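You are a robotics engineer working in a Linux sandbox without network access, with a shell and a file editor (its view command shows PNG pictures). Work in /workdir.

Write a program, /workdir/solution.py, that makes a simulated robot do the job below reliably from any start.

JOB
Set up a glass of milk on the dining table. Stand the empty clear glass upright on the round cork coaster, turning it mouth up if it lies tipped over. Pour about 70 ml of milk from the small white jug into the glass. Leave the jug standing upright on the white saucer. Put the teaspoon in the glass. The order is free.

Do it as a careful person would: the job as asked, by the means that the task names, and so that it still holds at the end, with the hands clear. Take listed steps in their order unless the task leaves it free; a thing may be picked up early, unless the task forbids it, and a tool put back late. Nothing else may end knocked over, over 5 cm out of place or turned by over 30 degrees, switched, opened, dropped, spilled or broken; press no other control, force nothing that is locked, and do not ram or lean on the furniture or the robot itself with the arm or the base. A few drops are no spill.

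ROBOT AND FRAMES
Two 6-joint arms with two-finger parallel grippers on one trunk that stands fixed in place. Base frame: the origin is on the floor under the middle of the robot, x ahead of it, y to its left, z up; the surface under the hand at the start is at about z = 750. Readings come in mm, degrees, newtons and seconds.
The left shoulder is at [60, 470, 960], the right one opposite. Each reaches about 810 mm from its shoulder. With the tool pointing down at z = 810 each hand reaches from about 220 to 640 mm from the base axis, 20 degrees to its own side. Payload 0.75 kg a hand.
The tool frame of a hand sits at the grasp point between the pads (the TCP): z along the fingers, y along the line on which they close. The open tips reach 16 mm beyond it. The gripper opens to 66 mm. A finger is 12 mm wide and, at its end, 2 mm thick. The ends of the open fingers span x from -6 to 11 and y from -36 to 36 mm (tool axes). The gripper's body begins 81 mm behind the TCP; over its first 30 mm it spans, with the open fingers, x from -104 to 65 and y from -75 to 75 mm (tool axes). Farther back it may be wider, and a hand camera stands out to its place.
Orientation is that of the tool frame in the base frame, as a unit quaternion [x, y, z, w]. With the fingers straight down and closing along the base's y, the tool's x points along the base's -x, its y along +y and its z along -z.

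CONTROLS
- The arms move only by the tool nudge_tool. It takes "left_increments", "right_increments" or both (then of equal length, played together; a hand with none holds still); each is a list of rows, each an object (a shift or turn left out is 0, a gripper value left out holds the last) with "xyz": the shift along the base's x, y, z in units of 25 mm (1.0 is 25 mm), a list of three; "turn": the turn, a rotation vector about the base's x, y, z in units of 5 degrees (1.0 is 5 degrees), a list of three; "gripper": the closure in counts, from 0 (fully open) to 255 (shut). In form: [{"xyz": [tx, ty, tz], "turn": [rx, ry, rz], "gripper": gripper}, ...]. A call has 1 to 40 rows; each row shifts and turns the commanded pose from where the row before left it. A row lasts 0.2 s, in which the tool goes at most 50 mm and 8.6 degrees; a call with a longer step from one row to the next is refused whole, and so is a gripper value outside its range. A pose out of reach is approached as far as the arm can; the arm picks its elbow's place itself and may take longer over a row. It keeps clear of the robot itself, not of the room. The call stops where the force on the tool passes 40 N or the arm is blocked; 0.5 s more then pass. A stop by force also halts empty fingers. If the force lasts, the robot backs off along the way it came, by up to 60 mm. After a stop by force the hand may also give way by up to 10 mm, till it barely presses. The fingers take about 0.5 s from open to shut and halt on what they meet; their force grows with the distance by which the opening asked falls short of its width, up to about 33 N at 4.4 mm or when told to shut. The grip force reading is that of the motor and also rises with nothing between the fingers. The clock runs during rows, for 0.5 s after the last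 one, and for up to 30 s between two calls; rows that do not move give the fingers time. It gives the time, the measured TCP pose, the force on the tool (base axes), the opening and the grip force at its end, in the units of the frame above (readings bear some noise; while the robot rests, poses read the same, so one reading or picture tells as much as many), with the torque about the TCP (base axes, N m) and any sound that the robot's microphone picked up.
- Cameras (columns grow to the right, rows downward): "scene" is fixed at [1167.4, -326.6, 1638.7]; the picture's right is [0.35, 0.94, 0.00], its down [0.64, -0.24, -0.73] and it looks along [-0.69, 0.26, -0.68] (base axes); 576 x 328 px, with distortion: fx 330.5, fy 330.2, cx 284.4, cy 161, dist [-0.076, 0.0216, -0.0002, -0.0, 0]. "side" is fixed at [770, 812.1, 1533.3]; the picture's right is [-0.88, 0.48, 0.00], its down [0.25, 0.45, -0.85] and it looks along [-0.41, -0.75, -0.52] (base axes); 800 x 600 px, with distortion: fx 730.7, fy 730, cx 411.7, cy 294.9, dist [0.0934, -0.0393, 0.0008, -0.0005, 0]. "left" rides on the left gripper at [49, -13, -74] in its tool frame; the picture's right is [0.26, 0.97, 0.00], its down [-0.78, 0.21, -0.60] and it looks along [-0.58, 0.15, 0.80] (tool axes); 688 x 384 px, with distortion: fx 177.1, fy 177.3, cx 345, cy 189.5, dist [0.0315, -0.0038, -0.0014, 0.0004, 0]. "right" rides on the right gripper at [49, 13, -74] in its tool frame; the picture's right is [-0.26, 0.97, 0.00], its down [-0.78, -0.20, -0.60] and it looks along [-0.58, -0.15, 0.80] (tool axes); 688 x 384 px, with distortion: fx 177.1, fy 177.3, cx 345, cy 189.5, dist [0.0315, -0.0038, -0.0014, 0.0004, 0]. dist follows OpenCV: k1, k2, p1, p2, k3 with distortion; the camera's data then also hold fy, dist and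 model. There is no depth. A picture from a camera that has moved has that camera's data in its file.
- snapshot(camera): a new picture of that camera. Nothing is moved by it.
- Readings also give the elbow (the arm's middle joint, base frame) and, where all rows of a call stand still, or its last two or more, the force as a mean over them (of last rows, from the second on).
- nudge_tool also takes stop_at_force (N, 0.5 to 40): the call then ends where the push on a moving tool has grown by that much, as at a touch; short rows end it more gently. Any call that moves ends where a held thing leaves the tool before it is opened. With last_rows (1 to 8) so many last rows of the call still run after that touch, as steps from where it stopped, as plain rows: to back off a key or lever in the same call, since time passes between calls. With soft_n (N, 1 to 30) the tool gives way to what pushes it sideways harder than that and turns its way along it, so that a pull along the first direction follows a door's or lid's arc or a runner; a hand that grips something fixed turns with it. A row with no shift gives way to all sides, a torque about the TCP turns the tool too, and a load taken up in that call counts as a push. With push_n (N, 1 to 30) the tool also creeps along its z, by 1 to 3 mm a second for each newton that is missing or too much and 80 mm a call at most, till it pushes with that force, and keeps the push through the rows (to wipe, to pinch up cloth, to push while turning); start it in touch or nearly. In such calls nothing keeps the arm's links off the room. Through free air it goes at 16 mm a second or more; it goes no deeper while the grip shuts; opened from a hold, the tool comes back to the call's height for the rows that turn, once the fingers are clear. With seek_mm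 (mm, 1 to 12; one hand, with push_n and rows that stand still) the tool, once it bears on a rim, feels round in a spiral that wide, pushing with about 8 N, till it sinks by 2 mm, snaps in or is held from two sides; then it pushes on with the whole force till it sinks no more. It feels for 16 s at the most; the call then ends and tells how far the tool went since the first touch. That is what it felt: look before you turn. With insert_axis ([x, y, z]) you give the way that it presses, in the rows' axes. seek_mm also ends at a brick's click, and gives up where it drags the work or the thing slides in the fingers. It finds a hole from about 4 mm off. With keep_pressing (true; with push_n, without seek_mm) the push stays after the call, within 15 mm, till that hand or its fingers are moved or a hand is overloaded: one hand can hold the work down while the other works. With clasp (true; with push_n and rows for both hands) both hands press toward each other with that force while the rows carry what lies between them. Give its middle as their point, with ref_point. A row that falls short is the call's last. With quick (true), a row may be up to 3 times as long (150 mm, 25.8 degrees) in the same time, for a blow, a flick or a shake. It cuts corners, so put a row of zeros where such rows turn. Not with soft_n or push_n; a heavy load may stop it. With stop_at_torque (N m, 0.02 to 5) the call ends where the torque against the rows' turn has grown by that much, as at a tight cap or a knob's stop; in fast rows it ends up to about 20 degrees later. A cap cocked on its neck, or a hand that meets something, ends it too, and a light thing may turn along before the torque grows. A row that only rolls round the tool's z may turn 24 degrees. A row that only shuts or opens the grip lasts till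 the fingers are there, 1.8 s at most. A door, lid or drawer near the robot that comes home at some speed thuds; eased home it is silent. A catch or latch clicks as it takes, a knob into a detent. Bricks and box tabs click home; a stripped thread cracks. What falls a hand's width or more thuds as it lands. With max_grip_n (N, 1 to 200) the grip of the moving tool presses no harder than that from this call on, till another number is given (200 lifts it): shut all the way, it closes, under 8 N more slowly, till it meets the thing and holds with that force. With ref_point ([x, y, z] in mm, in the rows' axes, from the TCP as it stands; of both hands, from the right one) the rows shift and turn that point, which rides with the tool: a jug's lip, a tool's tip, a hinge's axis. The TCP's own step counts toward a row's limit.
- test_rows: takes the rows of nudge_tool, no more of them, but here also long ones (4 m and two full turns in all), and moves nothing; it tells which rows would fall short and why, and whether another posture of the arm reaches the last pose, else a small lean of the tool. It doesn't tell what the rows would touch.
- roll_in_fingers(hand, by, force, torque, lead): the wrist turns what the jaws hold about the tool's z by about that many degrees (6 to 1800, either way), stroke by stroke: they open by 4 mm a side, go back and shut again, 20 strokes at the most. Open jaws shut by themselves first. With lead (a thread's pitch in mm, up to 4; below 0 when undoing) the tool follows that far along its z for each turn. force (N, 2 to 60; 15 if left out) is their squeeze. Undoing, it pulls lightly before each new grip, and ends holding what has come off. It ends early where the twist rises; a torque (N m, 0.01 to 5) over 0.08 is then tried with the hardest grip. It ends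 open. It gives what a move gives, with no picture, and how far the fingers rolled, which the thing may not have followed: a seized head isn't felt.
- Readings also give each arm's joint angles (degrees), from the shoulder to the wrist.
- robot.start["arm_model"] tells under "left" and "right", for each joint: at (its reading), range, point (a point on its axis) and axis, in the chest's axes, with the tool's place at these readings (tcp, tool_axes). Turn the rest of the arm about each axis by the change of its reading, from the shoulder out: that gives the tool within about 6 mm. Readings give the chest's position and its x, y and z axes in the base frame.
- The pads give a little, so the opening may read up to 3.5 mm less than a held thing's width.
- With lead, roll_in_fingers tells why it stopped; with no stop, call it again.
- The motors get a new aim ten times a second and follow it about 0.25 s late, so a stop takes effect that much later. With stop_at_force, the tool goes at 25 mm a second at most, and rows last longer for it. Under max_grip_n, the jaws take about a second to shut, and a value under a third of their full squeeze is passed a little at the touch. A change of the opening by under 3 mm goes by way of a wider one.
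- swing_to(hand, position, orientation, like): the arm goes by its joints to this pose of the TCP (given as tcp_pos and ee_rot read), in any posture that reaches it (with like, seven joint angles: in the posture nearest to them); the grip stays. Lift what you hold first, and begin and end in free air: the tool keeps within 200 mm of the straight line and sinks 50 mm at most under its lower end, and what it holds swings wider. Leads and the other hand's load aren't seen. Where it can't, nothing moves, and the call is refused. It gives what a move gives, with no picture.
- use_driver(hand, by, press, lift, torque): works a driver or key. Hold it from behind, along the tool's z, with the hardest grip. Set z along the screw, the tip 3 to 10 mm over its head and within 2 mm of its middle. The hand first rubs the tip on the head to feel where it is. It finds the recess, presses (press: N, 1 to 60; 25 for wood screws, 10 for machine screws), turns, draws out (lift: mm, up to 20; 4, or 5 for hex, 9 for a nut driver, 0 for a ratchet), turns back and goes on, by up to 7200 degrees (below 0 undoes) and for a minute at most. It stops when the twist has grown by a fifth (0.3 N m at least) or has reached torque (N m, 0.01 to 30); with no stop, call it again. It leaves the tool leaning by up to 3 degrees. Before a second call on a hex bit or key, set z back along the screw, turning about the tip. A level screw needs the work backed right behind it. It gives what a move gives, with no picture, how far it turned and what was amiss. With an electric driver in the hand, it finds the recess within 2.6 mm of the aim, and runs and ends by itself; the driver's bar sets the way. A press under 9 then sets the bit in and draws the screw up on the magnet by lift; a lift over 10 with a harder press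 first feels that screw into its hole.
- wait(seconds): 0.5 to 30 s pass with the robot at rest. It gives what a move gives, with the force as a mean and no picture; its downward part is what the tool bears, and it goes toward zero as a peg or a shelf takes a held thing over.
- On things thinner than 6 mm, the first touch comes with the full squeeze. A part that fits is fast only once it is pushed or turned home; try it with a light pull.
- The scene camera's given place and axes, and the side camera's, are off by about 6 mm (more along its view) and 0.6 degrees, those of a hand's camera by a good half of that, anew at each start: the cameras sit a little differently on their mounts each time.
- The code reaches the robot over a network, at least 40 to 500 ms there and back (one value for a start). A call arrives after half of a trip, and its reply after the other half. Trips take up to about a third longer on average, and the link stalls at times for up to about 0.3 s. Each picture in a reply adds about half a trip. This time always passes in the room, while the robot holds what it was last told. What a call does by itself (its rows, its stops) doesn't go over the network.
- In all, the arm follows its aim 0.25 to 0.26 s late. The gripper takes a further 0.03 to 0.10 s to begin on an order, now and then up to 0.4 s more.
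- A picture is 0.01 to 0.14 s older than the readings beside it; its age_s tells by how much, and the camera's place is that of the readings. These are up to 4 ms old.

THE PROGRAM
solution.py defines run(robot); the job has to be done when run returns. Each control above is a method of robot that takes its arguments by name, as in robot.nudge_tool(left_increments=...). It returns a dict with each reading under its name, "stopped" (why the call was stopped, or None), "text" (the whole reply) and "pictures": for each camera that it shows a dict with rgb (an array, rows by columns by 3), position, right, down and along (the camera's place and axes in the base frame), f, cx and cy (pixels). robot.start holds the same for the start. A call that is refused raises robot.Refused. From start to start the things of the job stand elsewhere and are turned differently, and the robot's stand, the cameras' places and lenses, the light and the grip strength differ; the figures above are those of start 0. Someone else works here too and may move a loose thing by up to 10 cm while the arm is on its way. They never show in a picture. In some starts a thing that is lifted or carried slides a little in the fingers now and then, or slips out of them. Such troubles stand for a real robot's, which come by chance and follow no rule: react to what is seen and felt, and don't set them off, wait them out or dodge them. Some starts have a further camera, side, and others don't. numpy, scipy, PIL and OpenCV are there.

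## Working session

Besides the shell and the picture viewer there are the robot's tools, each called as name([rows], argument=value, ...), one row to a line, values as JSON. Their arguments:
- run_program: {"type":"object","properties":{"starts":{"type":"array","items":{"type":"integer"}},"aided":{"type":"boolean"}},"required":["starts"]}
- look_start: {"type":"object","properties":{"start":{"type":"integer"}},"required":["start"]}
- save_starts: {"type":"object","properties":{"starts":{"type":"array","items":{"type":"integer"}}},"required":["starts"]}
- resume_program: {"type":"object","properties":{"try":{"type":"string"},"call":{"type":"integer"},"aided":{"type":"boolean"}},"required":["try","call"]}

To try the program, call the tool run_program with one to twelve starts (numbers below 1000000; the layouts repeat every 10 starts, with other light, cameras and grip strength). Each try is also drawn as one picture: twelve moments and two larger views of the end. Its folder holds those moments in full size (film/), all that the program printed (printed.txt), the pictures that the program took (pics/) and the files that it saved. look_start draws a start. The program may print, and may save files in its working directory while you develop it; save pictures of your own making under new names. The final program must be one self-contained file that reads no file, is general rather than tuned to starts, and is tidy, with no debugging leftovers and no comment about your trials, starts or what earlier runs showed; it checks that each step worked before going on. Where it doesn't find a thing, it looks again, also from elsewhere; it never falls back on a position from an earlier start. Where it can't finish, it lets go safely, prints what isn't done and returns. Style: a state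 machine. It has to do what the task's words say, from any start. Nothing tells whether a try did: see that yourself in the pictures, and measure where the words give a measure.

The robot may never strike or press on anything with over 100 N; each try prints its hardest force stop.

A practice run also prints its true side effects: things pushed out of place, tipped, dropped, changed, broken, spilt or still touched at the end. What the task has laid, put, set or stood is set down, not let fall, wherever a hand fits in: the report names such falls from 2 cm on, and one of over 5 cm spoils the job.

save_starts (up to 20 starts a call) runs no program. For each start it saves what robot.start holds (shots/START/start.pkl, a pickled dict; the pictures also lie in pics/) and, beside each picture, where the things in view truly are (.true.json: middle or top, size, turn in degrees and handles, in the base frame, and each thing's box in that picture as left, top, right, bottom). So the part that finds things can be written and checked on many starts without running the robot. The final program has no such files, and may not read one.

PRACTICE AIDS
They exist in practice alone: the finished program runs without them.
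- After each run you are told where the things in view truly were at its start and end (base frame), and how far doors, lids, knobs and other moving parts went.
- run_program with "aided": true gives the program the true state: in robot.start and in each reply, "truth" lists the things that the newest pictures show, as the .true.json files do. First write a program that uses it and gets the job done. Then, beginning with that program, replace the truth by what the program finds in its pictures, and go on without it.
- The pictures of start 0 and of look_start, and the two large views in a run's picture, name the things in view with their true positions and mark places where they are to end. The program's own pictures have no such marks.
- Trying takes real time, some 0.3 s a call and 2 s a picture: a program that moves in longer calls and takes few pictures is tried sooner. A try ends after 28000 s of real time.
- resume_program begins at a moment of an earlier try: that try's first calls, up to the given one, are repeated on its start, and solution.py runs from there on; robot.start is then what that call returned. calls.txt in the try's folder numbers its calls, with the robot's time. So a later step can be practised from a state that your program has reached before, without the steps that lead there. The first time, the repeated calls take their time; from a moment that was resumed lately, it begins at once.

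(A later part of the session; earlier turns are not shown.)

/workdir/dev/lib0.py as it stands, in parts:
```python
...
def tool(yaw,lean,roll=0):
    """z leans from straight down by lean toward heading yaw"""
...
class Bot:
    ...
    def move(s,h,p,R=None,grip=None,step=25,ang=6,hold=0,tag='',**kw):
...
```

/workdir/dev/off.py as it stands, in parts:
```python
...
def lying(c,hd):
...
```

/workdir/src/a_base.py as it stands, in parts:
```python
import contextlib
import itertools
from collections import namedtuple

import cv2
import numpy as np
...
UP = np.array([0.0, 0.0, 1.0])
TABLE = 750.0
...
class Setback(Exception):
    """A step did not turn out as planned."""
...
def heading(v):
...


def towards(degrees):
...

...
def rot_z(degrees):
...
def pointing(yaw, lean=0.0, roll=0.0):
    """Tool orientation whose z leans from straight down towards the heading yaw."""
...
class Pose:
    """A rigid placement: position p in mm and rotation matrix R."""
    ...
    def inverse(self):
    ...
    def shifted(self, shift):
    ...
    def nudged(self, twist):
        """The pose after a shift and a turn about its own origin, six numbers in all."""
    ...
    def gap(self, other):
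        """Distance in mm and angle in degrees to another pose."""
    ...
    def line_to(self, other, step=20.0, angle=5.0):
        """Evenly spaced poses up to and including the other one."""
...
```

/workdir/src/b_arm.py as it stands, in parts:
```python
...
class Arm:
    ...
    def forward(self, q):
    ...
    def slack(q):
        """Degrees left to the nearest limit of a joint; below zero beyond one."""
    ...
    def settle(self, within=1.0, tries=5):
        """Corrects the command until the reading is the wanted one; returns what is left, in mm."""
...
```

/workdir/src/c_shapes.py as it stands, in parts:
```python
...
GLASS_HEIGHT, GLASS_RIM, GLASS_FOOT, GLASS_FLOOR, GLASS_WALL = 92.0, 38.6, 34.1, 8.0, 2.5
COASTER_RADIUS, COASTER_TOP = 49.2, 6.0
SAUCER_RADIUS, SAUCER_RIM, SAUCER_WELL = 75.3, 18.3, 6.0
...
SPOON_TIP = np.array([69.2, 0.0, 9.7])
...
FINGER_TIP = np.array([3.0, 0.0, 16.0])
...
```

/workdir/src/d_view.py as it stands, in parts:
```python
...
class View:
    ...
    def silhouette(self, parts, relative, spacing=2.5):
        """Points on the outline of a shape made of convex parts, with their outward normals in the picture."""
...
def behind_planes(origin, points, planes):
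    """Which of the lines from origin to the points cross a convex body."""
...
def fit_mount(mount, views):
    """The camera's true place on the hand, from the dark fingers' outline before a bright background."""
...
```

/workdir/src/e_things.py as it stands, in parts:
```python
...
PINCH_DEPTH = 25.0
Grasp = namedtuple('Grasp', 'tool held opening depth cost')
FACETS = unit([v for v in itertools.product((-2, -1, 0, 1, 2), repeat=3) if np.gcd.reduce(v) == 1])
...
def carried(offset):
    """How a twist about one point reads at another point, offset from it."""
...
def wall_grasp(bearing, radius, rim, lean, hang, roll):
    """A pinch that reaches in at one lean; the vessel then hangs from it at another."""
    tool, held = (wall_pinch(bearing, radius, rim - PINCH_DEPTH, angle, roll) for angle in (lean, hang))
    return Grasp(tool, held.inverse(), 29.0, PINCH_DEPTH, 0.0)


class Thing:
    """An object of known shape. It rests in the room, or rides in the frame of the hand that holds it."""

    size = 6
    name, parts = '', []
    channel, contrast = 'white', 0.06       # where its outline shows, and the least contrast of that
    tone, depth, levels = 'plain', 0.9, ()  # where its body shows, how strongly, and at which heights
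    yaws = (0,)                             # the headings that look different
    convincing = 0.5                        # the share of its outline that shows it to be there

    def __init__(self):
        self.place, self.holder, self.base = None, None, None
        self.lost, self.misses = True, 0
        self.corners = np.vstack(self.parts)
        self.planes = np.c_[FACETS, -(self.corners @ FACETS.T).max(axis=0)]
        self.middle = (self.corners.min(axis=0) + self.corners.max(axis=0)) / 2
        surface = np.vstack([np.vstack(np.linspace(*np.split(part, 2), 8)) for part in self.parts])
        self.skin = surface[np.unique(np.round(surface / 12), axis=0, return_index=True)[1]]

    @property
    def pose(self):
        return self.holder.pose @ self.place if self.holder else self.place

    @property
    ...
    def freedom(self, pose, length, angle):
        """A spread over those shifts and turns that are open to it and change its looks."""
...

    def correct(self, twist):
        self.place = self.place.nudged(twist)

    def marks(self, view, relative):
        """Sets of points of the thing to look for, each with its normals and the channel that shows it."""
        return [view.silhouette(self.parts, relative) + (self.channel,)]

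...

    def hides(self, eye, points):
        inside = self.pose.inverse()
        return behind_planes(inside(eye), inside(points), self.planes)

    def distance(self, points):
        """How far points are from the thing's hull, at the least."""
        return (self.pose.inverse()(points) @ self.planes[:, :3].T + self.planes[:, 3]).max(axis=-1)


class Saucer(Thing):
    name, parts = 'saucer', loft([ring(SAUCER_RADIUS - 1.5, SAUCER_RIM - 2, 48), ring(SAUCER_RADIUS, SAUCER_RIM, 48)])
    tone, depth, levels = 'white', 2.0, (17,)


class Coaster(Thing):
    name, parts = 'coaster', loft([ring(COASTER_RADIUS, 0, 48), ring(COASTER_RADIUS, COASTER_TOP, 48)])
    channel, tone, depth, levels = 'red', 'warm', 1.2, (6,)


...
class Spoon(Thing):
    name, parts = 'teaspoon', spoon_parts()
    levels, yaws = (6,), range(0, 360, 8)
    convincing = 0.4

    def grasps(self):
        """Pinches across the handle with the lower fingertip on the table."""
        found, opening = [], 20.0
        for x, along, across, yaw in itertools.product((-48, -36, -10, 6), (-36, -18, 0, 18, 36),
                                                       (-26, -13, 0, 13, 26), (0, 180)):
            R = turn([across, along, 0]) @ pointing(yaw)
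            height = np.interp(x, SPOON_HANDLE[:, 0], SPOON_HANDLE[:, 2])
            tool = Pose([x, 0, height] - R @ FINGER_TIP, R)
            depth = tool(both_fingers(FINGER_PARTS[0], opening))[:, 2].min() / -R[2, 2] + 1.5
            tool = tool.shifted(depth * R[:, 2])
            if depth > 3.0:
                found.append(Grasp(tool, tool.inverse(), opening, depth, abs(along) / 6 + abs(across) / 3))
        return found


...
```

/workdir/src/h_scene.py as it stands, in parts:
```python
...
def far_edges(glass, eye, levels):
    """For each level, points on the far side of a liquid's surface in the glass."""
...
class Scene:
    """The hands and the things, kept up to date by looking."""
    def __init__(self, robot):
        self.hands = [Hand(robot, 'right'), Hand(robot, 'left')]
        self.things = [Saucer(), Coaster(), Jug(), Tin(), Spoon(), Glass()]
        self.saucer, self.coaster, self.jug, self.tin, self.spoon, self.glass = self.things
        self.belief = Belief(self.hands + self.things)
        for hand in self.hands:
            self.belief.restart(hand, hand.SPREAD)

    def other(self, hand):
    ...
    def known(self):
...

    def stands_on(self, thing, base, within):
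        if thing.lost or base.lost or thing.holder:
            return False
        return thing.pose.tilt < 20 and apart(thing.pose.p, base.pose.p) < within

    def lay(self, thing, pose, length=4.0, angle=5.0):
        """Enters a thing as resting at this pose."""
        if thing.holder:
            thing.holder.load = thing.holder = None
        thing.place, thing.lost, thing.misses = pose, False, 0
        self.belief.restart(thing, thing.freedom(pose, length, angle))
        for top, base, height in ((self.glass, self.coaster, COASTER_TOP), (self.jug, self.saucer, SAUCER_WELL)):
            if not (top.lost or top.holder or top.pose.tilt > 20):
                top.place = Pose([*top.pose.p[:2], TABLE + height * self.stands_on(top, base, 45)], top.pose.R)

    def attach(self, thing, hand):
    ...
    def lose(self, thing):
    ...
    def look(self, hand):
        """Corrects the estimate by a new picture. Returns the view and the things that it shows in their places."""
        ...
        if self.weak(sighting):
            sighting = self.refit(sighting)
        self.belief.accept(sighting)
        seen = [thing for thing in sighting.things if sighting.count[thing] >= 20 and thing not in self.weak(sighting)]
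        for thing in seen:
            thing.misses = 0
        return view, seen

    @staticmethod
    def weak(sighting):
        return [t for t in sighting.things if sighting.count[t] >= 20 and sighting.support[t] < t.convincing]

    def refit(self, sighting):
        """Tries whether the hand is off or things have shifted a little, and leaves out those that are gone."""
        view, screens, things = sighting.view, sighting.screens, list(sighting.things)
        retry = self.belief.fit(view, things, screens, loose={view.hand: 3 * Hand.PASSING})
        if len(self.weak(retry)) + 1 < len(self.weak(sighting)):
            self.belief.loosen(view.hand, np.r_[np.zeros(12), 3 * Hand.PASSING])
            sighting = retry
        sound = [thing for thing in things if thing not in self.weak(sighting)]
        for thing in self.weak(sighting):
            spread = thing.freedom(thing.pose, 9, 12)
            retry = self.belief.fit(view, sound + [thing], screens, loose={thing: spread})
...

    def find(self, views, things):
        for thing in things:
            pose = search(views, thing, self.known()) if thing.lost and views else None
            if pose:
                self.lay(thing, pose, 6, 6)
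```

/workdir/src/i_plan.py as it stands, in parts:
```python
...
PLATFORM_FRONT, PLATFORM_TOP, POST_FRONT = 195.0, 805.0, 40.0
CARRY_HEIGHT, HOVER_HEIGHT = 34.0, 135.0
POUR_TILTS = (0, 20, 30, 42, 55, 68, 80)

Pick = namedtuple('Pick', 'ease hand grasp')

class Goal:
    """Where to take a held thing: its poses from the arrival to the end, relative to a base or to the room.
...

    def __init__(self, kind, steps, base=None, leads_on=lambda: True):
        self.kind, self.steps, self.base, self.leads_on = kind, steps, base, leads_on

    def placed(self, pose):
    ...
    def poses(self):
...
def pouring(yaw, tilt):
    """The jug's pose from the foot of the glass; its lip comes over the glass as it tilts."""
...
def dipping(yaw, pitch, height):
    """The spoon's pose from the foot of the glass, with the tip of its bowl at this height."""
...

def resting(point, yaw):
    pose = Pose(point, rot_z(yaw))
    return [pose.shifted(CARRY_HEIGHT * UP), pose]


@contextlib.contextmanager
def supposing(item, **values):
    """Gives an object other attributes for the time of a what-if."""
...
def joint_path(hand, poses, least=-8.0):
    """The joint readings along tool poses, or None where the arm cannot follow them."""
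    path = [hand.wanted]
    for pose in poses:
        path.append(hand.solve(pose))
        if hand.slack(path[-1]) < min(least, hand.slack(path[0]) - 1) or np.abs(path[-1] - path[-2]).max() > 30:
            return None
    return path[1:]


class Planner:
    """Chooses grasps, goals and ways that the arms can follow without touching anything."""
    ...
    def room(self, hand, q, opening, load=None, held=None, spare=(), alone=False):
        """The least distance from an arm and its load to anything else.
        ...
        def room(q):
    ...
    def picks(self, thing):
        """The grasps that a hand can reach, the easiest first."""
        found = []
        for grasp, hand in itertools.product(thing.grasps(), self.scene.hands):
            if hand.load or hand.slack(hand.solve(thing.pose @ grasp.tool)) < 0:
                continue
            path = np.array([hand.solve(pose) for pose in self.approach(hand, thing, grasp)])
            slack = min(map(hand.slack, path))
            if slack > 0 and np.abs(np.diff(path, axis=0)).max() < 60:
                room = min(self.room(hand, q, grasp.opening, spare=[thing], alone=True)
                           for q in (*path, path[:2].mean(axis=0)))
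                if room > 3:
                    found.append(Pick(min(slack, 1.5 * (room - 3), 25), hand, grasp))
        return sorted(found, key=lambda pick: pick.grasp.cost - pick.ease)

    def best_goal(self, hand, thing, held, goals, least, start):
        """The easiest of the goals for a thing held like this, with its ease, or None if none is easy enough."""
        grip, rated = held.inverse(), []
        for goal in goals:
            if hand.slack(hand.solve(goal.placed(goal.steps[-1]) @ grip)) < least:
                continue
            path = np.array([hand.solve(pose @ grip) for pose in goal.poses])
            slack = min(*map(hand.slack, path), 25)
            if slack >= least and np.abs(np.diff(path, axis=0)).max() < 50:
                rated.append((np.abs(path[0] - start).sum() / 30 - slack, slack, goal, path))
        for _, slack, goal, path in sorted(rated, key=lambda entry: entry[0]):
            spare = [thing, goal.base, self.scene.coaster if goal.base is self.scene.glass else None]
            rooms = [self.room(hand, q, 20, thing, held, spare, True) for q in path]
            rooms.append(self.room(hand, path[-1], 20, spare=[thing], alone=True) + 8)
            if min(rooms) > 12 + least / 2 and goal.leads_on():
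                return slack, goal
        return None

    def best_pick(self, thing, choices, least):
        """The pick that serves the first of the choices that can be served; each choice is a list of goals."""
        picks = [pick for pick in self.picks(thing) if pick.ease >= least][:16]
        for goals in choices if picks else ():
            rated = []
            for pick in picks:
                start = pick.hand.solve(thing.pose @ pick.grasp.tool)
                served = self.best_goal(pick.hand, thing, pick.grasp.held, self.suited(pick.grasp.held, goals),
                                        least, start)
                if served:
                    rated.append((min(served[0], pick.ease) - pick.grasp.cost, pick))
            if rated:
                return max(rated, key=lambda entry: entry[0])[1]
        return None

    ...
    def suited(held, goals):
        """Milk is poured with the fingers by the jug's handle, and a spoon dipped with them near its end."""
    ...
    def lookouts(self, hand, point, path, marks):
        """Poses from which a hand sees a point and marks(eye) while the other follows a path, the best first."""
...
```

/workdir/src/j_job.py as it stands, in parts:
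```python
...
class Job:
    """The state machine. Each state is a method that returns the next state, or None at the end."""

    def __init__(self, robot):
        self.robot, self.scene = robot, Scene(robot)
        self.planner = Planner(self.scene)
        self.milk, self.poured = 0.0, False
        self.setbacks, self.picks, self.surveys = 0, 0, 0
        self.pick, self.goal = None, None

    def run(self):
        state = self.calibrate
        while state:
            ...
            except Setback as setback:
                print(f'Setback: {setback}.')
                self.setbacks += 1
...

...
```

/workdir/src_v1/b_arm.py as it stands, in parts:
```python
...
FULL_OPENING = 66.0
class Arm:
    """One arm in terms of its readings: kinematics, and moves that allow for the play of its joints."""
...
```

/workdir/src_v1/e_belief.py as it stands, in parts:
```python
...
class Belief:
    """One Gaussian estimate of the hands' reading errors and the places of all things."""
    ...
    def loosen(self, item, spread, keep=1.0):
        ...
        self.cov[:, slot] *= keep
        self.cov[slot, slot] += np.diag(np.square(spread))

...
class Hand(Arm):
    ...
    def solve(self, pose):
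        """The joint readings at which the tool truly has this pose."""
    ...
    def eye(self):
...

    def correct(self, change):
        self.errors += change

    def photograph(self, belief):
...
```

```bash
cd /workdir; python - <<'EOF'
import re
def sub(f,a,b,n=1):
    s=open(f).read(); assert s.count(a)>=1,(f,a); open(f,'w').write(s.replace(a,b) if n==0 else s.replace(a,b,n))
sub('src/a_base.py','import itertools\nfrom collections import namedtuple\n','import itertools\nfrom collections import namedtuple\nfrom functools import lru_cache, partial\n')
# things: carrier, basis, see-through glass
sub('src/e_things.py','''        return self.holder.pose @ self.place if self.holder else self.place
''','''        carrier = self.holder or self.base
        return carrier.pose @ self.place if carrier else self.place
''')
sub('src/e_things.py','''    def correct(self, twist):
        self.place = self.place.nudged(twist)
''','''    def spread(self, sizes):
        """The covariance of errors of these sizes; a held thing turns about the fingertips."""
        lever = carried(self.place.p - FINGER_TIP) if self.holder else np.eye(6)
        return lever @ np.diag(np.square(sizes)) @ lever.T

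    def correct(self, twist):
        self.place = self.place.nudged(twist)
''')
sub('src/e_things.py','''    def marks(self, view, relative):
        points, normals = view.silhouette(self.parts, relative)
''','''    def hides(self, eye, points):
        """Only its foot does, and what it holds."""
        inside = self.pose.inverse()
        return behind_planes(inside(eye), inside(points), np.vstack([self.planes, [0, 0, 1, -32]]))

    def marks(self, view, relative):
        points, normals = view.silhouette(self.parts, relative)
''')
sub('src/f_belief.py','self.cov[slot, slot] += np.diag(np.square(spread))','self.cov[slot, slot] += item.spread(spread)')
sub('src/f_belief.py','''    def correct(self, change):
        self.errors += change
''','''    @staticmethod
    def spread(sizes):
        return np.diag(np.square(sizes))

    def correct(self, change):
        self.errors += change
''')
sub('src/h_scene.py','''        self.belief = Belief(self.hands + self.things)
''','''        self.belief = Belief(self.hands + self.things)
        self.milk, self.poured = 0.0, False
''')
sub('src/h_scene.py','''        thing.place, thing.lost, thing.misses = pose, False, 0
''','''        thing.place, thing.base, thing.lost, thing.misses = pose, None, False, 0
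''')
sub('src/i_plan.py','if hand.load or hand.slack(','if hand.slack(')
sub('src/i_plan.py','CARRY_HEIGHT, HOVER_HEIGHT = 34.0, 135.0','CARRY_HEIGHT, HOVER_HEIGHT = 28.0, 135.0')
EOF
cat > src/j_errands.py <<'EOF'


# ---------------------------------------------------------------- what to move next, and where

SPOTS = [np.array([x, y, TABLE]) for x in range(290, 500, 50) for y in range(-450, 310, 50)]


class Errands:
    """The goals for each thing from which the job can be finished with a given ease."""

    def __init__(self, planner, least):
        self.planner, self.scene, self.least = planner, planner.scene, least

    def due(self):
        """The things that may bring the job forward now."""
        scene = self.scene
        if scene.glass.pose.tilt > 45:
            return [scene.glass, scene.jug, scene.spoon]
        if not scene.poured:
            return [scene.glass, scene.jug] if not scene.glass_is_placed() else [scene.jug, scene.glass]
        left = [(scene.jug, scene.jug_is_placed()), (scene.glass, scene.glass_is_placed()),
                (scene.spoon, scene.spoon.base)]
        return [thing for thing, done in left if not done][:1]

    def choices(self, thing):
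        """The direct goals for a thing, and those on the bare table that serve as a stop on the way."""
        scene, can = self.scene, self.can
        if thing is scene.glass:
            direct = self.onto(scene.coaster, thing, self.can_pour) if not scene.glass_is_placed() else []
            return direct, self.aside(thing, lambda: can(thing, self.onto(scene.coaster, thing)) and self.can_pour())
        if scene.glass.pose.tilt > 45:
            return [], self.aside(thing, self.frees_glass) if not self.frees_glass() else []
        if thing is scene.spoon:
            direct = self.dips()
        else:
            direct = self.onto(scene.saucer, thing) if scene.poured else self.pours()
        return direct, self.aside(thing, lambda: can(thing, direct))

    def next_pick(self):
        choices = {thing: self.choices(thing) for thing in self.due()}
        for rank, thing in itertools.product((0, 1), choices):
            pick = self.planner.best_pick(thing, choices[thing][rank], self.least)
            if pick:
                return pick
        return None

    def can(self, thing, goals):
        return self.planner.best_pick(thing, goals, self.least + RESERVE) is not None

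    def can_pour(self):
        return self.scene.poured or self.can(self.scene.jug, self.pours())

    def frees_glass(self):
        return any(pick.ease >= self.least + RESERVE for pick in self.planner.picks(self.scene.glass))

    def pours(self):
        return [Goal('pour', [pouring(yaw, tilt) for tilt in POUR_TILTS], self.scene.glass, yaw)
                for yaw in range(0, 360, 15)]

    def dips(self):
        return [Goal('dip', [dipping(yaw, pitch, z) for z in (GLASS_HEIGHT + 22, GLASS_FLOOR)], self.scene.glass, yaw)
                for yaw in range(0, 360, 15) for pitch in (65, 72)]

    def onto(self, base, thing, test=None):
        return self.rests(thing, base.top * UP, base, range(0, 360, 15), test)

    def aside(self, thing, test=None):
        others = [other for other in self.scene.things if other.place and other is not thing and not other.base]
        free = [spot for spot in SPOTS if all(other.distance(spot + 10 * UP) > 65 for other in others)]
        return [goal for spot in free for goal in self.rests(thing, spot, None, range(0, 360, 30), test)]

    def rests(self, thing, point, base, yaws, test):
        """Goals that set a thing down at a point, provided that the test then holds."""
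        @lru_cache(None)
        def holds(yaw):
            with supposing(thing, place=Pose(point + (base.pose.p if base else 0), rot_z(yaw)), holder=None):
                return not test or test()

        return [Goal('rest', [Pose(point + z * UP, rot_z(yaw)) for z in (CARRY_HEIGHT, 0)], base, yaw,
                     partial(holds, 0 if thing is self.scene.glass else yaw)) for yaw in yaws]
EOF
python - <<'EOF'
def sub(f,a,b,n=1):
    s=open(f).read(); assert s.count(a)>=1,(f,a); open(f,'w').write(s.replace(a,b) if n==0 else s.replace(a,b,n))
f='/workdir/src/i_plan.py'
sub(f,'''    def __init__(self, kind, steps, base=None, leads_on=lambda: True):
        self.kind, self.steps, self.base, self.leads_on = kind, steps, base, leads_on
''','''    def __init__(self, kind, steps, base, yaw, leads_on=lambda: True):
        self.kind, self.steps, self.base, self.yaw, self.leads_on = kind, steps, base, yaw, leads_on
''')
sub(f,'''def resting(point, yaw):
    pose = Pose(point, rot_z(yaw))
    return [pose.shifted(CARRY_HEIGHT * UP), pose]


''','')
sub(f,"Pick = namedtuple('Pick', 'ease hand grasp')","RESERVE = 4.0       # the ease that a step planned ahead needs beyond that of a step taken at once\n\nPick = namedtuple('Pick', 'ease hand thing grasp')")
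sub(f,"25), hand, grasp))","25), hand, thing, grasp))")
s=open(f).read()
a=s.index('    def best_pick'); b=s.index('    @staticmethod\n    def suited')
s=s[:a]+'''    def best_pick(self, thing, goals, least):
        """The pick that serves one of the goals best, or None."""
        rated = []
        for pick in [pick for pick in self.picks(thing) if pick.ease >= least][:16] if goals else ():
            if rated and max(rated)[0] >= pick.ease - pick.grasp.cost:
                break
            start = pick.hand.solve(thing.pose @ pick.grasp.tool)
            served = self.best_goal(pick.hand, thing, pick.grasp.held, goals, least, start)
            if served:
                rated.append((min(served[0], pick.ease) - pick.grasp.cost, len(rated), pick))
        return max(rated)[2] if rated else None

'''+s[b:]
s=s.replace("        for goal in goals:\n            if hand.slack(","        for goal in self.suited(held, goals):\n            if hand.slack(")
open(f,'w').write(s)
f='/workdir/src/e_things.py'
sub(f,"    tone, depth, levels = 'white', 2.0, (17,)\n","    tone, depth, levels, top = 'white', 2.0, (17,), SAUCER_WELL\n")
sub(f,"    channel, tone, depth, levels = 'red', 'warm', 1.2, (6,)\n","    channel, tone, depth, levels, top = 'red', 'warm', 1.2, (6,), COASTER_TOP\n")
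f='/workdir/src/h_scene.py'
sub(f,'''    def lay(self''','''    def glass_is_placed(self):
        return self.stands_on(self.glass, self.coaster, 12)

    def jug_is_placed(self):
        return self.stands_on(self.jug, self.saucer, 12)

    def lay(self''')
sub(f,'''        for top, base, height in ((self.glass, self.coaster, COASTER_TOP), (self.jug, self.saucer, SAUCER_WELL)):
            if not (top.lost or top.holder or top.pose.tilt > 20):
                top.place = Pose([*top.pose.p[:2], TABLE + height * self.stands_on(top, base, 45)], top.pose.R)
''','''        for vessel, base in ((self.glass, self.coaster), (self.jug, self.saucer)):
            if not (vessel.lost or vessel.holder or vessel.pose.tilt > 20):
                height = TABLE + base.top * self.stands_on(vessel, base, 45)
                vessel.place = Pose([*vessel.pose.p[:2], height], vessel.pose.R)
''')
EOF
git -C /workdir status >/dev/null 2>&1; rm src/j_job.py
cat > src/k_moves.py <<'EOF'


# ---------------------------------------------------------------- moves

PARKING = (300, 430, 1060, 30, 0)


def post(hand, x, y, z, yaw, lean):
    """A pose given for the right hand, with y outward and the yaw towards the middle; mirrored for the left."""
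    return Pose([x, -y * hand.sign, z], pointing(yaw * hand.sign, lean))


class Moves:
    """The moves and checks that the states are made of. Each raises a Setback where it fails."""

    def __init__(self, robot):
        self.robot, self.scene = robot, Scene(robot)
        self.planner = Planner(self.scene)

    def swing(self, hand, pose):
        hand.run(self.planner.swing(hand, pose))

    @staticmethod
    def glide(hand, pose, step=8.0, within=None):
        """Takes the tool straight to a pose."""
        path = joint_path(hand, hand.target.line_to(pose, step, step / 3), -14.0)
        if not path:
            raise Setback(f'a pose is out of reach of the {hand.side} arm')
        hand.run(path)
        if within:
            hand.settle(within)

    def bring(self, hand, pose, step=5.0, within=1.5):
        """Takes the hand's load straight to a pose."""
        self.glide(hand, pose @ hand.load.place.inverse(), step, within)
        self.check_grip(hand)

    def carry(self, hand, pose):
        """Takes the hand's load to a pose by a free way, looking now and then."""
        path = self.planner.carry(hand, pose)
        for stretch in np.array_split(path, 1 + len(path) // 14):
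            hand.run(stretch)
            self.check_grip(hand)
            self.watch(hand)

    def withdraw(self, hand):
        while hand.way_out:
            self.glide(hand, hand.way_out[-1])
            hand.way_out.pop()

    def park(self, hand):
        pose = post(hand, *PARKING)
        if not hand.load and hand.pose.gap(pose)[0] > 40:
            self.swing(hand, pose)

    @staticmethod
    def press_down(hand, height, give):
        """Lowers the tool in small steps until it trails by give; height() is the gap that is thought to be left."""
        pose, bias = hand.target, hand.bias.copy()
        for _ in range(14):
            pose = pose.shifted(-3 * UP)
            hand.run([hand.solve(pose)])
            hand.bias = bias.copy()
            if hand.pose.p[2] - pose.p[2] > give:
                if height() > 9:
                    break
                return
        raise Setback(f'the {hand.side} hand did not come down where it should')

    def watch(self, hand, *needed):
        """Looks, and stops the work if a thing has gone from its place or the needed things are not seen."""
        for _ in range(2):
            view, seen = self.scene.look(hand)
            unseen = [thing for thing in needed if thing not in seen]
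            if not unseen:
                break
        for thing in self.scene.known():
            if not thing.holder and (thing in unseen or thing.misses >= 3):
                self.scene.lose(thing)
                raise Setback(f'the {thing.name} is not seen where it was')
        return view

    @staticmethod
    def is_gripping(hand):
        return hand.width > hand.load.thinnest

    def check_grip(self, hand):
        if not self.is_gripping(hand):
            raise Setback(f'the {hand.load.name} is not between the fingers')

    def let_go(self, hand):
        """Opens the fingers and draws them back the way they point."""
        hand.grip(hand.load.opening)
        back = hand.pose.shifted(-(hand.load.reach() + 20) * hand.pose.R[:, 2])
        hand.way_out = [back.shifted(35 * UP), back]

    def look_on(self, hand, point, path, marks):
        """Posts a hand where it sees the glass while the other works there."""
        for pose in self.planner.lookouts(hand, point, path, marks)[:6]:
            with contextlib.suppress(Setback):
                way = self.planner.swing(hand, pose)
                break
        else:
            raise Setback(f'the {hand.side} hand finds no place to watch the glass from')
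        hand.grip(FULL_OPENING)
        hand.run(way)
        return self.watch(hand, self.scene.glass)
EOF
cat > src/l_job.py <<'EOF'


# ---------------------------------------------------------------- the job

MILK_WANTED, MILK_MARGIN, MILK_PER_DEGREE, STEEPEST = 70.0, 3.0, 5.4, 88.0
SURVEY = ((380, 220, 1080, 30, 0), (300, 120, 1020, 30, 0), (460, 220, 1000, -30, 0), (480, 300, 1000, 60, 15),
          (300, 340, 1000, 60, 0))
SURVEY_SHIFTS = ((0, 0, 0, 0, 0), (40, -70, -20, -25, 12), (10, 120, -20, -50, 8))
EASES = (14, 7, 1)
MOST_SETBACKS, MOST_PICKS = 16, 18


class Job(Moves):
    """The state machine. Each state is a method that returns the next state, or None at the end."""

    def __init__(self, robot):
        super().__init__(robot)
        self.setbacks, self.picks = 0, 0
        self.pick, self.least, self.goal = None, EASES[0], None

    def run(self):
        state = self.calibrate
        while state:
            try:
                state = state()
            except Setback as setback:
                print(f'Setback: {setback}.')
                self.setbacks += 1
                state = self.recover if self.setbacks < MOST_SETBACKS else self.give_up

    @property
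    def worker(self):
        return self.pick.hand

    def calibrate(self):
        """Finds each camera's place on its hand from the fingers, seen against the bright room."""
        for hand in self.scene.hands:
            for lean in (50, 65, 35):
                if hand.mount is hand.given_mount:
                    self.swing(hand, post(hand, 450, 470, 1170, 0, lean))
                    views = [hand.photograph(self.scene.belief)]
                    hand.grip(24)
                    views.append(hand.photograph(self.scene.belief))
                    hand.grip(FULL_OPENING)
                    mount, share = fit_mount(hand.mount, views)
                    hand.mount = mount if share > 0.65 else hand.mount
        return self.survey

    def survey(self):
        """Looks over the table from several places, and from others while something is missing."""
        scene = self.scene
        for shift in SURVEY_SHIFTS:
            views = []
            for hand in scene.hands:
                if not hand.load:
                    self.park(scene.other(hand))
                    hand.grip(FULL_OPENING)
                for place in SURVEY if not hand.load else SURVEY[:1]:
                    with contextlib.suppress(Setback):
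                        if not hand.load:
                            self.swing(hand, post(hand, *np.add(place, shift)))
                        views += [scene.look(hand)[0]] * hand.aligned
            for thing in scene.known():
                if thing.misses >= 2 and not thing.holder:
                    scene.lose(thing)
            scene.find(views)
            if not scene.missing():
                return self.decide
        print('Not found: ' + ', '.join(thing.name for thing in scene.missing()) + '.')
        return self.give_up

    def decide(self):
        scene = self.scene
        if scene.missing():
            return self.survey
        if any(hand.load for hand in scene.hands):
            return self.deliver
        if not Errands(self.planner, 0).due():
            return self.inspect
        for self.least in EASES if self.picks < MOST_PICKS else ():
            self.pick = Errands(self.planner, self.least).next_pick()
            if self.pick:
                return self.take
        print('No way to go on was found.')
        return self.give_up

    def take(self):
        _, hand, thing, grasp = self.pick
        scene, stations = self.scene, partial(self.planner.approach, hand, thing, grasp)
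        self.picks += 1
        self.park(scene.other(hand))
        self.swing(hand, stations()[0])
        self.watch(hand)
        hand.grip(grasp.opening)
        self.glide(hand, stations()[0], 12.0, 3.0)
        self.watch(hand, thing)
        hand.way_out = stations()[:1]
        self.glide(hand, stations()[1], 10.0, 1.5)
        self.watch(hand, thing)
        self.glide(hand, stations()[1], 5.0, 1.2)
        hand.way_out = stations()[:2]
        self.reach_in(hand, thing, grasp)
        hand.grip(0)
        scene.attach(thing, hand)
        self.check_grip(hand)
        hand.way_out = []
        self.watch(hand)
        self.glide(hand, hand.target.shifted(CARRY_HEIGHT * UP), 5.0, 2.0)
        self.check_grip(hand)
        scene.belief.loosen(thing, thing.freedom(thing.pose, 2, 7))
        self.watch(hand)
        return self.deliver

    def reach_in(self, hand, thing, grasp):
        """Goes the last way to a grasp: round a vessel's wall, or down to the table on both sides of the spoon."""
        at = thing.pose @ grasp.tool
        self.glide(hand, at.shifted(-(grasp.depth + 4) * at.R[:, 2]), 5.0, 1.0)
        self.watch(hand, thing)
        at = thing.pose @ grasp.tool
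        if thing is self.scene.spoon:
            self.glide(hand, at.shifted(6 * UP), 3.0, 1.0)
            self.press_down(hand, lambda: hand.pose.p[2] - at.p[2], 4.0)
            return
        self.glide(hand, at, 4.0)
        if hand.pose.gap(at)[0] > 11:
            raise Setback(f'the fingers met the {thing.name} too early')
        hand.settle(1.0, 3)

    def deliver(self):
        """Chooses a goal for the thing as it lies in the fingers, and carries it there."""
        hand = self.worker
        self.goal = goal = self.choose_goal(hand, hand.load)
        if goal.kind != 'rest':
            glass = self.scene.glass
            path = [hand.solve(pose @ hand.load.place.inverse()) for pose in goal.poses]
            self.look_on(self.scene.other(hand), glass.centre, path,
                         lambda eye: far_edges(glass, eye, (GLASS_FLOOR + 6, GLASS_FLOOR + 20)).reshape(-1, 3))
        else:
            self.park(self.scene.other(hand))
        self.carry(hand, goal.poses[0])
        return {'rest': self.set_down, 'pour': self.pour, 'dip': self.dip}[goal.kind]

    def choose_goal(self, hand, thing):
        for least in (self.least - 4, -3):
            errands = Errands(self.planner, least)
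            for goals in errands.choices(thing) + ((errands.aside(thing),) if least < 0 else ()):
                served = self.planner.best_goal(hand, thing, thing.place, goals, least, hand.q)
                if served:
                    return served[1]
        raise Setback(f'there is no place for the {thing.name}')

    def set_down(self):
        hand, goal = self.worker, self.goal
        thing = hand.load
        self.bring(hand, goal.poses[0], 6.0, 2.0)
        self.watch(hand, *[goal.base] * bool(goal.base))
        hand.way_out = [hand.target]
        self.bring(hand, goal.poses[1].shifted(12 * UP))
        self.watch(hand)
        self.bring(hand, goal.poses[1].shifted(9 * UP), 3.0, 1.0)
        self.press_down(hand, lambda: thing.pose(thing.corners)[:, 2].min() - goal.poses[1].p[2], thing.give)
        self.let_go(hand)
        pose = thing.pose
        self.scene.lay(thing, Pose([*pose.p[:2], TABLE], rot_z(pose.yaw)))
        self.watch(hand)
        self.withdraw(hand)
        self.watch(hand, thing)
        return self.decide

    def pour(self):
        """Tilts the jug step by step, while the other hand reads the level in the glass."""
        scene, hand, goal = self.scene, self.worker, self.goal
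        observer = scene.other(hand)
        for tilt in POUR_TILTS[:3]:
            self.bring(hand, goal.placed(pouring(goal.yaw, tilt)), 6.0, 2.0)
            hand.way_out.append(hand.target)
            self.watch(observer, scene.glass)
            self.watch(hand)
        while scene.milk < MILK_WANTED - MILK_MARGIN and tilt < STEEPEST:
            tilt += np.clip(0.55 * (MILK_WANTED - scene.milk) / MILK_PER_DEGREE, 0.7, 3.0)
            self.bring(hand, goal.placed(pouring(goal.yaw, tilt)), 3.0, 2.5)
            self.watch(hand)
            self.read_level(observer)
        scene.poured = True
        self.withdraw(hand)
        self.read_level(observer)
        self.watch(hand)
        return self.deliver

    def read_level(self, observer):
        """Reads the milk in the glass until it has stopped rising."""
        scene = self.scene
        for _ in range(6):
            before = scene.milk
            self.robot.wait(seconds=2.0)
            scene.milk = milk_in(scene.glass, self.watch(observer, scene.glass))
            if scene.milk < before + 1.5 or scene.milk > MILK_WANTED:
                return

    def dip(self):
        """Lowers the spoon until its bowl stands on the bottom of the glass, and lets it lean on the rim."""
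        scene, hand, goal = self.scene, self.worker, self.goal
        spoon, observer = scene.spoon, scene.other(hand)
        self.bring(hand, goal.poses[0], 6.0, 2.0)
        self.watch(observer, scene.glass)
        self.watch(hand)
        self.bring(hand, goal.poses[0])
        hand.way_out = [hand.target]
        self.bring(hand, goal.poses[1].shifted(45 * UP))
        self.watch(observer, scene.glass)
        self.bring(hand, goal.poses[1].shifted(8 * UP))
        self.press_down(hand, lambda: spoon.pose(SPOON_TIP)[2] - goal.poses[1](SPOON_TIP)[2], spoon.give)
        self.let_go(hand)
        scene.lay(spoon, spoon.pose)
        spoon.place, spoon.base = scene.glass.pose.inverse() @ spoon.pose, scene.glass
        self.withdraw(hand)
        self.watch(observer, scene.glass)
        self.watch(hand)
        return self.decide

    def inspect(self):
        """Looks the finished work over once more."""
        for hand in self.scene.hands:
            self.park(self.scene.other(hand))
        return self.report

    def recover(self):
        """Gives up a thing that has left the fingers, and backs out of where the hands are."""
        for hand in self.scene.hands:
            if hand.load and not self.is_gripping(hand):
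                thing = hand.load
                hand.grip(thing.opening)
                hand.way_out = hand.way_out or [hand.pose.shifted(70 * UP)]
                self.scene.lose(thing)
            self.withdraw(hand)
        return self.decide

    def give_up(self):
        """Sets down what is held, and draws the hands back."""
        for hand in self.scene.hands:
            with contextlib.suppress(Setback):
                self.withdraw(hand)
            with contextlib.suppress(Setback):
                if hand.load:
                    goals = Errands(self.planner, -6).aside(hand.load)
                    served = self.planner.best_goal(hand, hand.load, hand.load.place, goals, -6, hand.q)
                    if served:
                        self.goal = served[1]
                        self.carry(hand, self.goal.poses[0])
                        self.set_down()
            with contextlib.suppress(Setback):
                self.withdraw(hand)
                self.park(hand)
        return self.report

    def report(self):
        scene = self.scene
        steps = {'the glass on the coaster': scene.glass_is_placed(),
                 f'about {MILK_WANTED:.0f} ml of milk in the glass': abs(scene.milk - MILK_WANTED) < 12,
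                 'the jug on the saucer': scene.jug_is_placed(), 'the teaspoon in the glass': scene.spoon.base}
        left = [step for step, done in steps.items() if not done]
        print('Not done: ' + '; '.join(left) + '.' if left else 'Done.', f'The glass holds {scene.milk:.0f} ml.')


def run(robot):
    Job(robot).run()
EOF
python - <<'EOF'
def sub(f,a,b,n=1):
    s=open(f).read(); assert s.count(a)>=1,(f,a); open(f,'w').write(s.replace(a,b) if n==0 else s.replace(a,b,n))
f='/workdir/src/h_scene.py'
sub(f,'''    def find(self, views, things):
        for thing in things:
''','''    def find(self, views):
        for thing in self.things:
''')
sub(f,'''    def stands_on(''','''    def missing(self):
        return [thing for thing in self.things if thing.lost and thing is not self.tin]

    def stands_on(''')
f='/workdir/src/e_things.py'
sub(f,'''    convincing = 0.5                        # the share of its outline that shows it to be there
''','''    convincing = 0.5                        # the share of its outline that shows it to be there
    opening, thinnest = 29.0, 1.5           # the fingers' gap to reach round it, and their least gap while it is held
    give = 8.0                              # how far the hand trails once the table bears it
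''')
sub(f,'''    levels, yaws = (6,), range(0, 360, 8)
    convincing = 0.4
''','''    levels, yaws = (6,), range(0, 360, 8)
    convincing, opening, thinnest, give = 0.4, 20.0, 0.6, 4.0
''')
sub(f,"Grasp = namedtuple('Grasp', 'tool held opening depth cost')","Grasp = namedtuple('Grasp', 'tool held depth cost')")
sub(f,"held.inverse(), 29.0, PINCH_DEPTH","held.inverse(), PINCH_DEPTH")
sub(f,"found, opening = [], 20.0","found = []")
sub(f,"FINGER_PARTS[0], opening)","FINGER_PARTS[0], self.opening)")
sub(f,"tool.inverse(), opening, depth","tool.inverse(), depth")
sub(f,'''    def hides(self, eye, points):
        inside''','''    def reach(self):
        """How far the fingertips of its holder reach past its nearest part between them."""
        points = self.place(self.skin)
        between = (np.abs(points[:, 0] - FINGER_TIP[0]) < 16) & (np.abs(points[:, 1]) < 14)
        return FINGER_TIP[2] - points[between, 2].min(initial=FINGER_TIP[2])

    def hides(self, eye, points):
        inside''')
sub('/workdir/src/i_plan.py','grasp.opening','thing.opening')
sub('/workdir/src/l_job.py','grasp.opening','thing.opening')
EOF
cat > dev/kin.py <<'EOF'
"""planner-only test: ideal arms, perfect sight"""
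exec(open('/workdir/dev/off.py').read())
LAY=[((403,176),(371,-311,88),(626,-424),(454,-15,-138),(445,-113)),((339,80),(319,-188,7),(542,-344),(466,147,-60),(479,-86)),((304,41),(399,-157,133),(651,-286),(441,163,112),(482,-103)),
((298,-36),(463,-225,91),(627,-268),(563,28,136),(479,-86)),((313,-30),(311,-177,97),(536,-406),(443,161,-173),(479,-86)),((368,-33),(377,-324,1),(576,-279),(632,109,-177),(474,-131)),
((338,3),(362,-296,108),(543,-270),(578,70,74),(479,-86)),((251,135),(412,-349,-83),(652,-283),(635,123,157),(479,-86)),((319,170),(319,-273,-84),(664,-396),(473,184,81),(479,-86)),((367,-23),(309,-271,-12),(498,-466),(571,181,-78),(479,-86))]
START=pickle.load(open('/workdir/runs/010_start40/log.pkl','rb'))[0][1]
class R(Fake):
    def wait(s,seconds): pass
def ideal_run(h,path,grip=None,**o):
    h.q=h.wanted=np.array(path[-1]); h.reading=h.forward(h.q); h.rows=getattr(h,'rows',0)+len(path); h.minq3=min(getattr(h,'minq3',99),min(q[2] for q in path))
Arm.run=ideal_run; Arm.settle=lambda h,*a,**k:0
def grip(h,o,**k): h.width=max(o,4)
Arm.grip=grip
Scene.look=lambda s,h:(None,s.known())
def press(h,height,give): h.run([h.solve(h.target.shifted(-height()*UP))])
Moves.press_down=staticmethod(press)
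_attach=Scene.attach
def attach(s,t,h): _attach(s,t,h); t.place=JOB.pick.grasp.held
Scene.attach=attach
def milk_in(g,v):
    global MILK
    MILK=max(MILK,(JOB.scene.jug.pose.tilt-55)*5.4); return MILK
def trial(n,move=None,verbose=True):
    global JOB,MILK
    MILK=0; JOB=job=Job(R(START)); s=job.scene; c,j,sa,sp,g=LAY[n]
    P={s.coaster:Pose([*c,750]),s.jug:Pose(np.r_[j[:2],750]-18.1*towards(j[2]),rot_z(j[2])),s.saucer:Pose([*sa,750]),s.spoon:Pose([*sp[:2],750],rot_z(sp[2])),s.glass:lying(g,180),s.tin:Pose([600,-100,750])}
    for t in P: s.lay(t,P[t])
    if move: move(s)
    for h in s.hands: h.run([h.solve(post(h,*PARKING))])
    state=job.decide; out=[]; t0=time.time(); sb=0
    while state:
        name=state.__name__
        try:
            for h in s.hands: h.minq3=99
            if name=='report': ok=s.glass_is_placed() and s.jug_is_placed() and s.spoon.base and s.poured; break
            state=state()
            if name=='take': p=job.pick; tip=p.grasp.tool(FINGER_TIP); out.append('\n   %s %s e%.0f(L%d) %s q3 %.0f'%(p.hand.side[0],p.thing.name,p.ease,job.least,'x%.0f c%.0f'%(tip[0],p.grasp.cost) if p.thing is s.spoon else 'b%.0f'%heading(tip),p.hand.minq3))
            if name=='deliver': g=job.goal; out.append('-> %s %s y%d'%(g.kind,g.base.name if g.base else g.poses[-1].p[:2].astype(int),g.yaw))
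            if name in('set_down','pour','dip'): out.append('q3 %.0f'%job.worker.minq3)
        except Setback as e:
            out.append('\n   !! %s: %s'%(name,e)); sb+=1; state=job.recover if sb<3 else job.report
    if verbose or not ok or sb: print(n,'OK' if ok else 'FAILED','%.0fs'%(time.time()-t0),*out,flush=True)
    return ok,sb,job.picks
if __name__=='__main__':
    for n in map(int,sys.argv[1:] or range(10)): trial(n)
EOF
(python dev/kin.py 6 0 1 2 3 > /tmp/a.txt 2>&1 &  python dev/kin.py 4 5 7 8 9 > /tmp/b.txt 2>&1; wait); cat /tmp/a.txt /tmp/b.txt
```

```text
6 OK 3s 
   r glass e23(L14) b180 q3 99 -> rest coaster y90 q3 71 
   r jug e25(L14) b-42 q3 75 -> pour glass y330 q3 62 -> rest saucer y315 q3 70 
   l teaspoon e11(L7) x4 c12 q3 62 -> rest [440 150] y150 q3 93 
   l teaspoon e23(L14) x6 c0 q3 82 -> rest [440 200] y150 q3 90 
   l teaspoon e19(L14) x-48 c0 q3 74 -> dip glass y75 q3 92
0 FAILED 7s 
   r glass e25(L14) b180 q3 99 -> rest [290 -50] y90 q3 93 
   r jug e25(L14) b-42 q3 93 -> pour glass y330 q3 87 -> rest saucer y270 q3 64 
   l glass e25(L14) b30 q3 70 -> rest coaster y120 q3 99 
   r teaspoon e15(L14) x3 c3 q3 67 -> rest [290  50] y240 q3 79 
   l teaspoon e18(L14) x-48 c0 q3 93 
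   !! deliver: the right hand finds no place to watch the glass from 
   !! deliver: the right hand finds no place to watch the glass from 
   !! deliver: the right hand finds no place to watch the glass from
1 OK 2s 
   r glass e15(L14) b180 q3 99 -> rest [290 -50] y90 q3 93 
   r jug e25(L14) b-42 q3 94 -> pour glass y330 q3 87 -> rest saucer y300 q3 81 
   l glass e25(L14) b30 q3 70 -> rest coaster y105 q3 96 
   l teaspoon e25(L14) x-48 c0 q3 87 -> dip glass y60 q3 95
2 OK 3s 
   r jug e25(L14) b42 q3 96 -> rest [ 490 -250] y120 q3 92 
   r glass e24(L14) b180 q3 93 -> rest [ 340 -100] y90 q3 96 
   r jug e25(L14) b42 q3 90 -> pour glass y120 q3 68 -> rest saucer y150 q3 52 
   r glass e25(L14) b0 q3 53 -> rest coaster y270 q3 67 
   l teaspoon e16(L14) x-48 c0 q3 67 -> dip glass y45 q3 84
3 OK 3s 
   r glass e23(L14) b180 q3 99 -> rest coaster y90 q3 89 
   r jug e25(L14) b-42 q3 71 -> pour glass y345 q3 66 -> rest saucer y240 q3 61 
   l teaspoon e10(L7) x-0 c6 q3 63 -> rest [390 150] y60 q3 96 
   l teaspoon e25(L14) x-48 c0 q3 88 -> dip glass y75 q3 92
4 OK 2s 
   r jug e25(L14) b42 q3 99 -> rest [ 340 -250] y90 q3 99 
   r glass e22(L14) b180 q3 99 -> rest coaster y90 q3 84 
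   r jug e25(L14) b-42 q3 84 -> pour glass y330 q3 77 -> rest saucer y300 q3 84 
   l teaspoon e18(L14) x-48 c0 q3 71 -> dip glass y75 q3 95
5 OK 2s 
   r glass e25(L14) b180 q3 99 -> rest coaster y90 q3 74 
   r jug e25(L14) b-42 q3 77 -> pour glass y330 q3 61 -> rest saucer y300 q3 65 
   l teaspoon e8(L7) x2 c10 q3 61 -> rest [490 250] y240 q3 95 
   l teaspoon e24(L14) x-48 c0 q3 84 -> dip glass y165 q3 80
7 OK 7s 
   r glass e23(L7) b180 q3 99 -> rest [290 -50] y90 q3 94 
   r jug e25(L14) b-42 q3 94 -> pour glass y330 q3 87 -> rest saucer y240 q3 51 
   l glass e25(L14) b30 q3 70 -> rest coaster y90 q3 99 
   l teaspoon e9(L7) x-0 c6 q3 61 -> rest [490 250] y210 q3 99 
   l teaspoon e21(L14) x-48 c0 q3 77 -> dip glass y30 q3 99
8 OK 2s 
   r glass e22(L14) b180 q3 99 -> rest [290 -50] y90 q3 93 
   r jug e25(L14) b-42 q3 97 -> pour glass y330 q3 87 -> rest saucer y240 q3 57 
   l glass e25(L14) b30 q3 70 -> rest coaster y105 q3 99 
   l teaspoon e18(L14) x-48 c0 q3 71 -> dip glass y45 q3 99
9 OK 2s 
   r glass e23(L14) b180 q3 99 -> rest coaster y90 q3 73 
   r jug e25(L14) b-42 q3 75 -> pour glass y330 q3 59 -> rest saucer y285 q3 98 
   l teaspoon e17(L14) x-35 c3 q3 71 -> dip glass y165 q3 80
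```

```bash
cd /workdir; python - <<'EOF'
import pickle
s=pickle.load(open('runs/010_start40/log.pkl','rb'))[0][1]
m=s['arm_model']['right']
for k,v in (m.items() if isinstance(m,dict) else enumerate(m)):
    print(k, v if not isinstance(v,list) or not isinstance(v[0],dict) else [j['range'] for j in v])
EOF
```

```text
at [49.18, 3.01, 0.0, 63.84, -0.08, 113.62, 49.11]
range [[-175.0, 175.0], [-104.0, 70.0], [0.0, 0.0], [2.0, 178.0], [-175.0, 175.0], [-105.0, 126.0], [-175.0, 175.0]]
point [[60.0, -470.0, -48.1], [60.0, -470.0, 0.0], [60.0, -470.0, 0.0], [109.2, -413.1, 296.5], [229.4, -273.9, 375.1], [289.5, -204.3, 414.4], [289.0, -205.0, 309.6]]
axis [[0.0, 0.0, 1.0], [-0.7568, 0.6537, 0.0], [0.0, 0.0, 0.0], [-0.7568, 0.6537, 0.0], [0.601, 0.6959, 0.3931], [-0.7564, 0.6541, -0.0013], [-0.0044, -0.0071, -1.0]]
slides [False, False, False, False, False, False, False]
tcp [288.7, -205.7, 214.6]
tool_axes [[-1.0, 0.0002, 0.0036], [0.0001, 1.0, -0.0071], [-0.0036, -0.0071, -1.0]]
```

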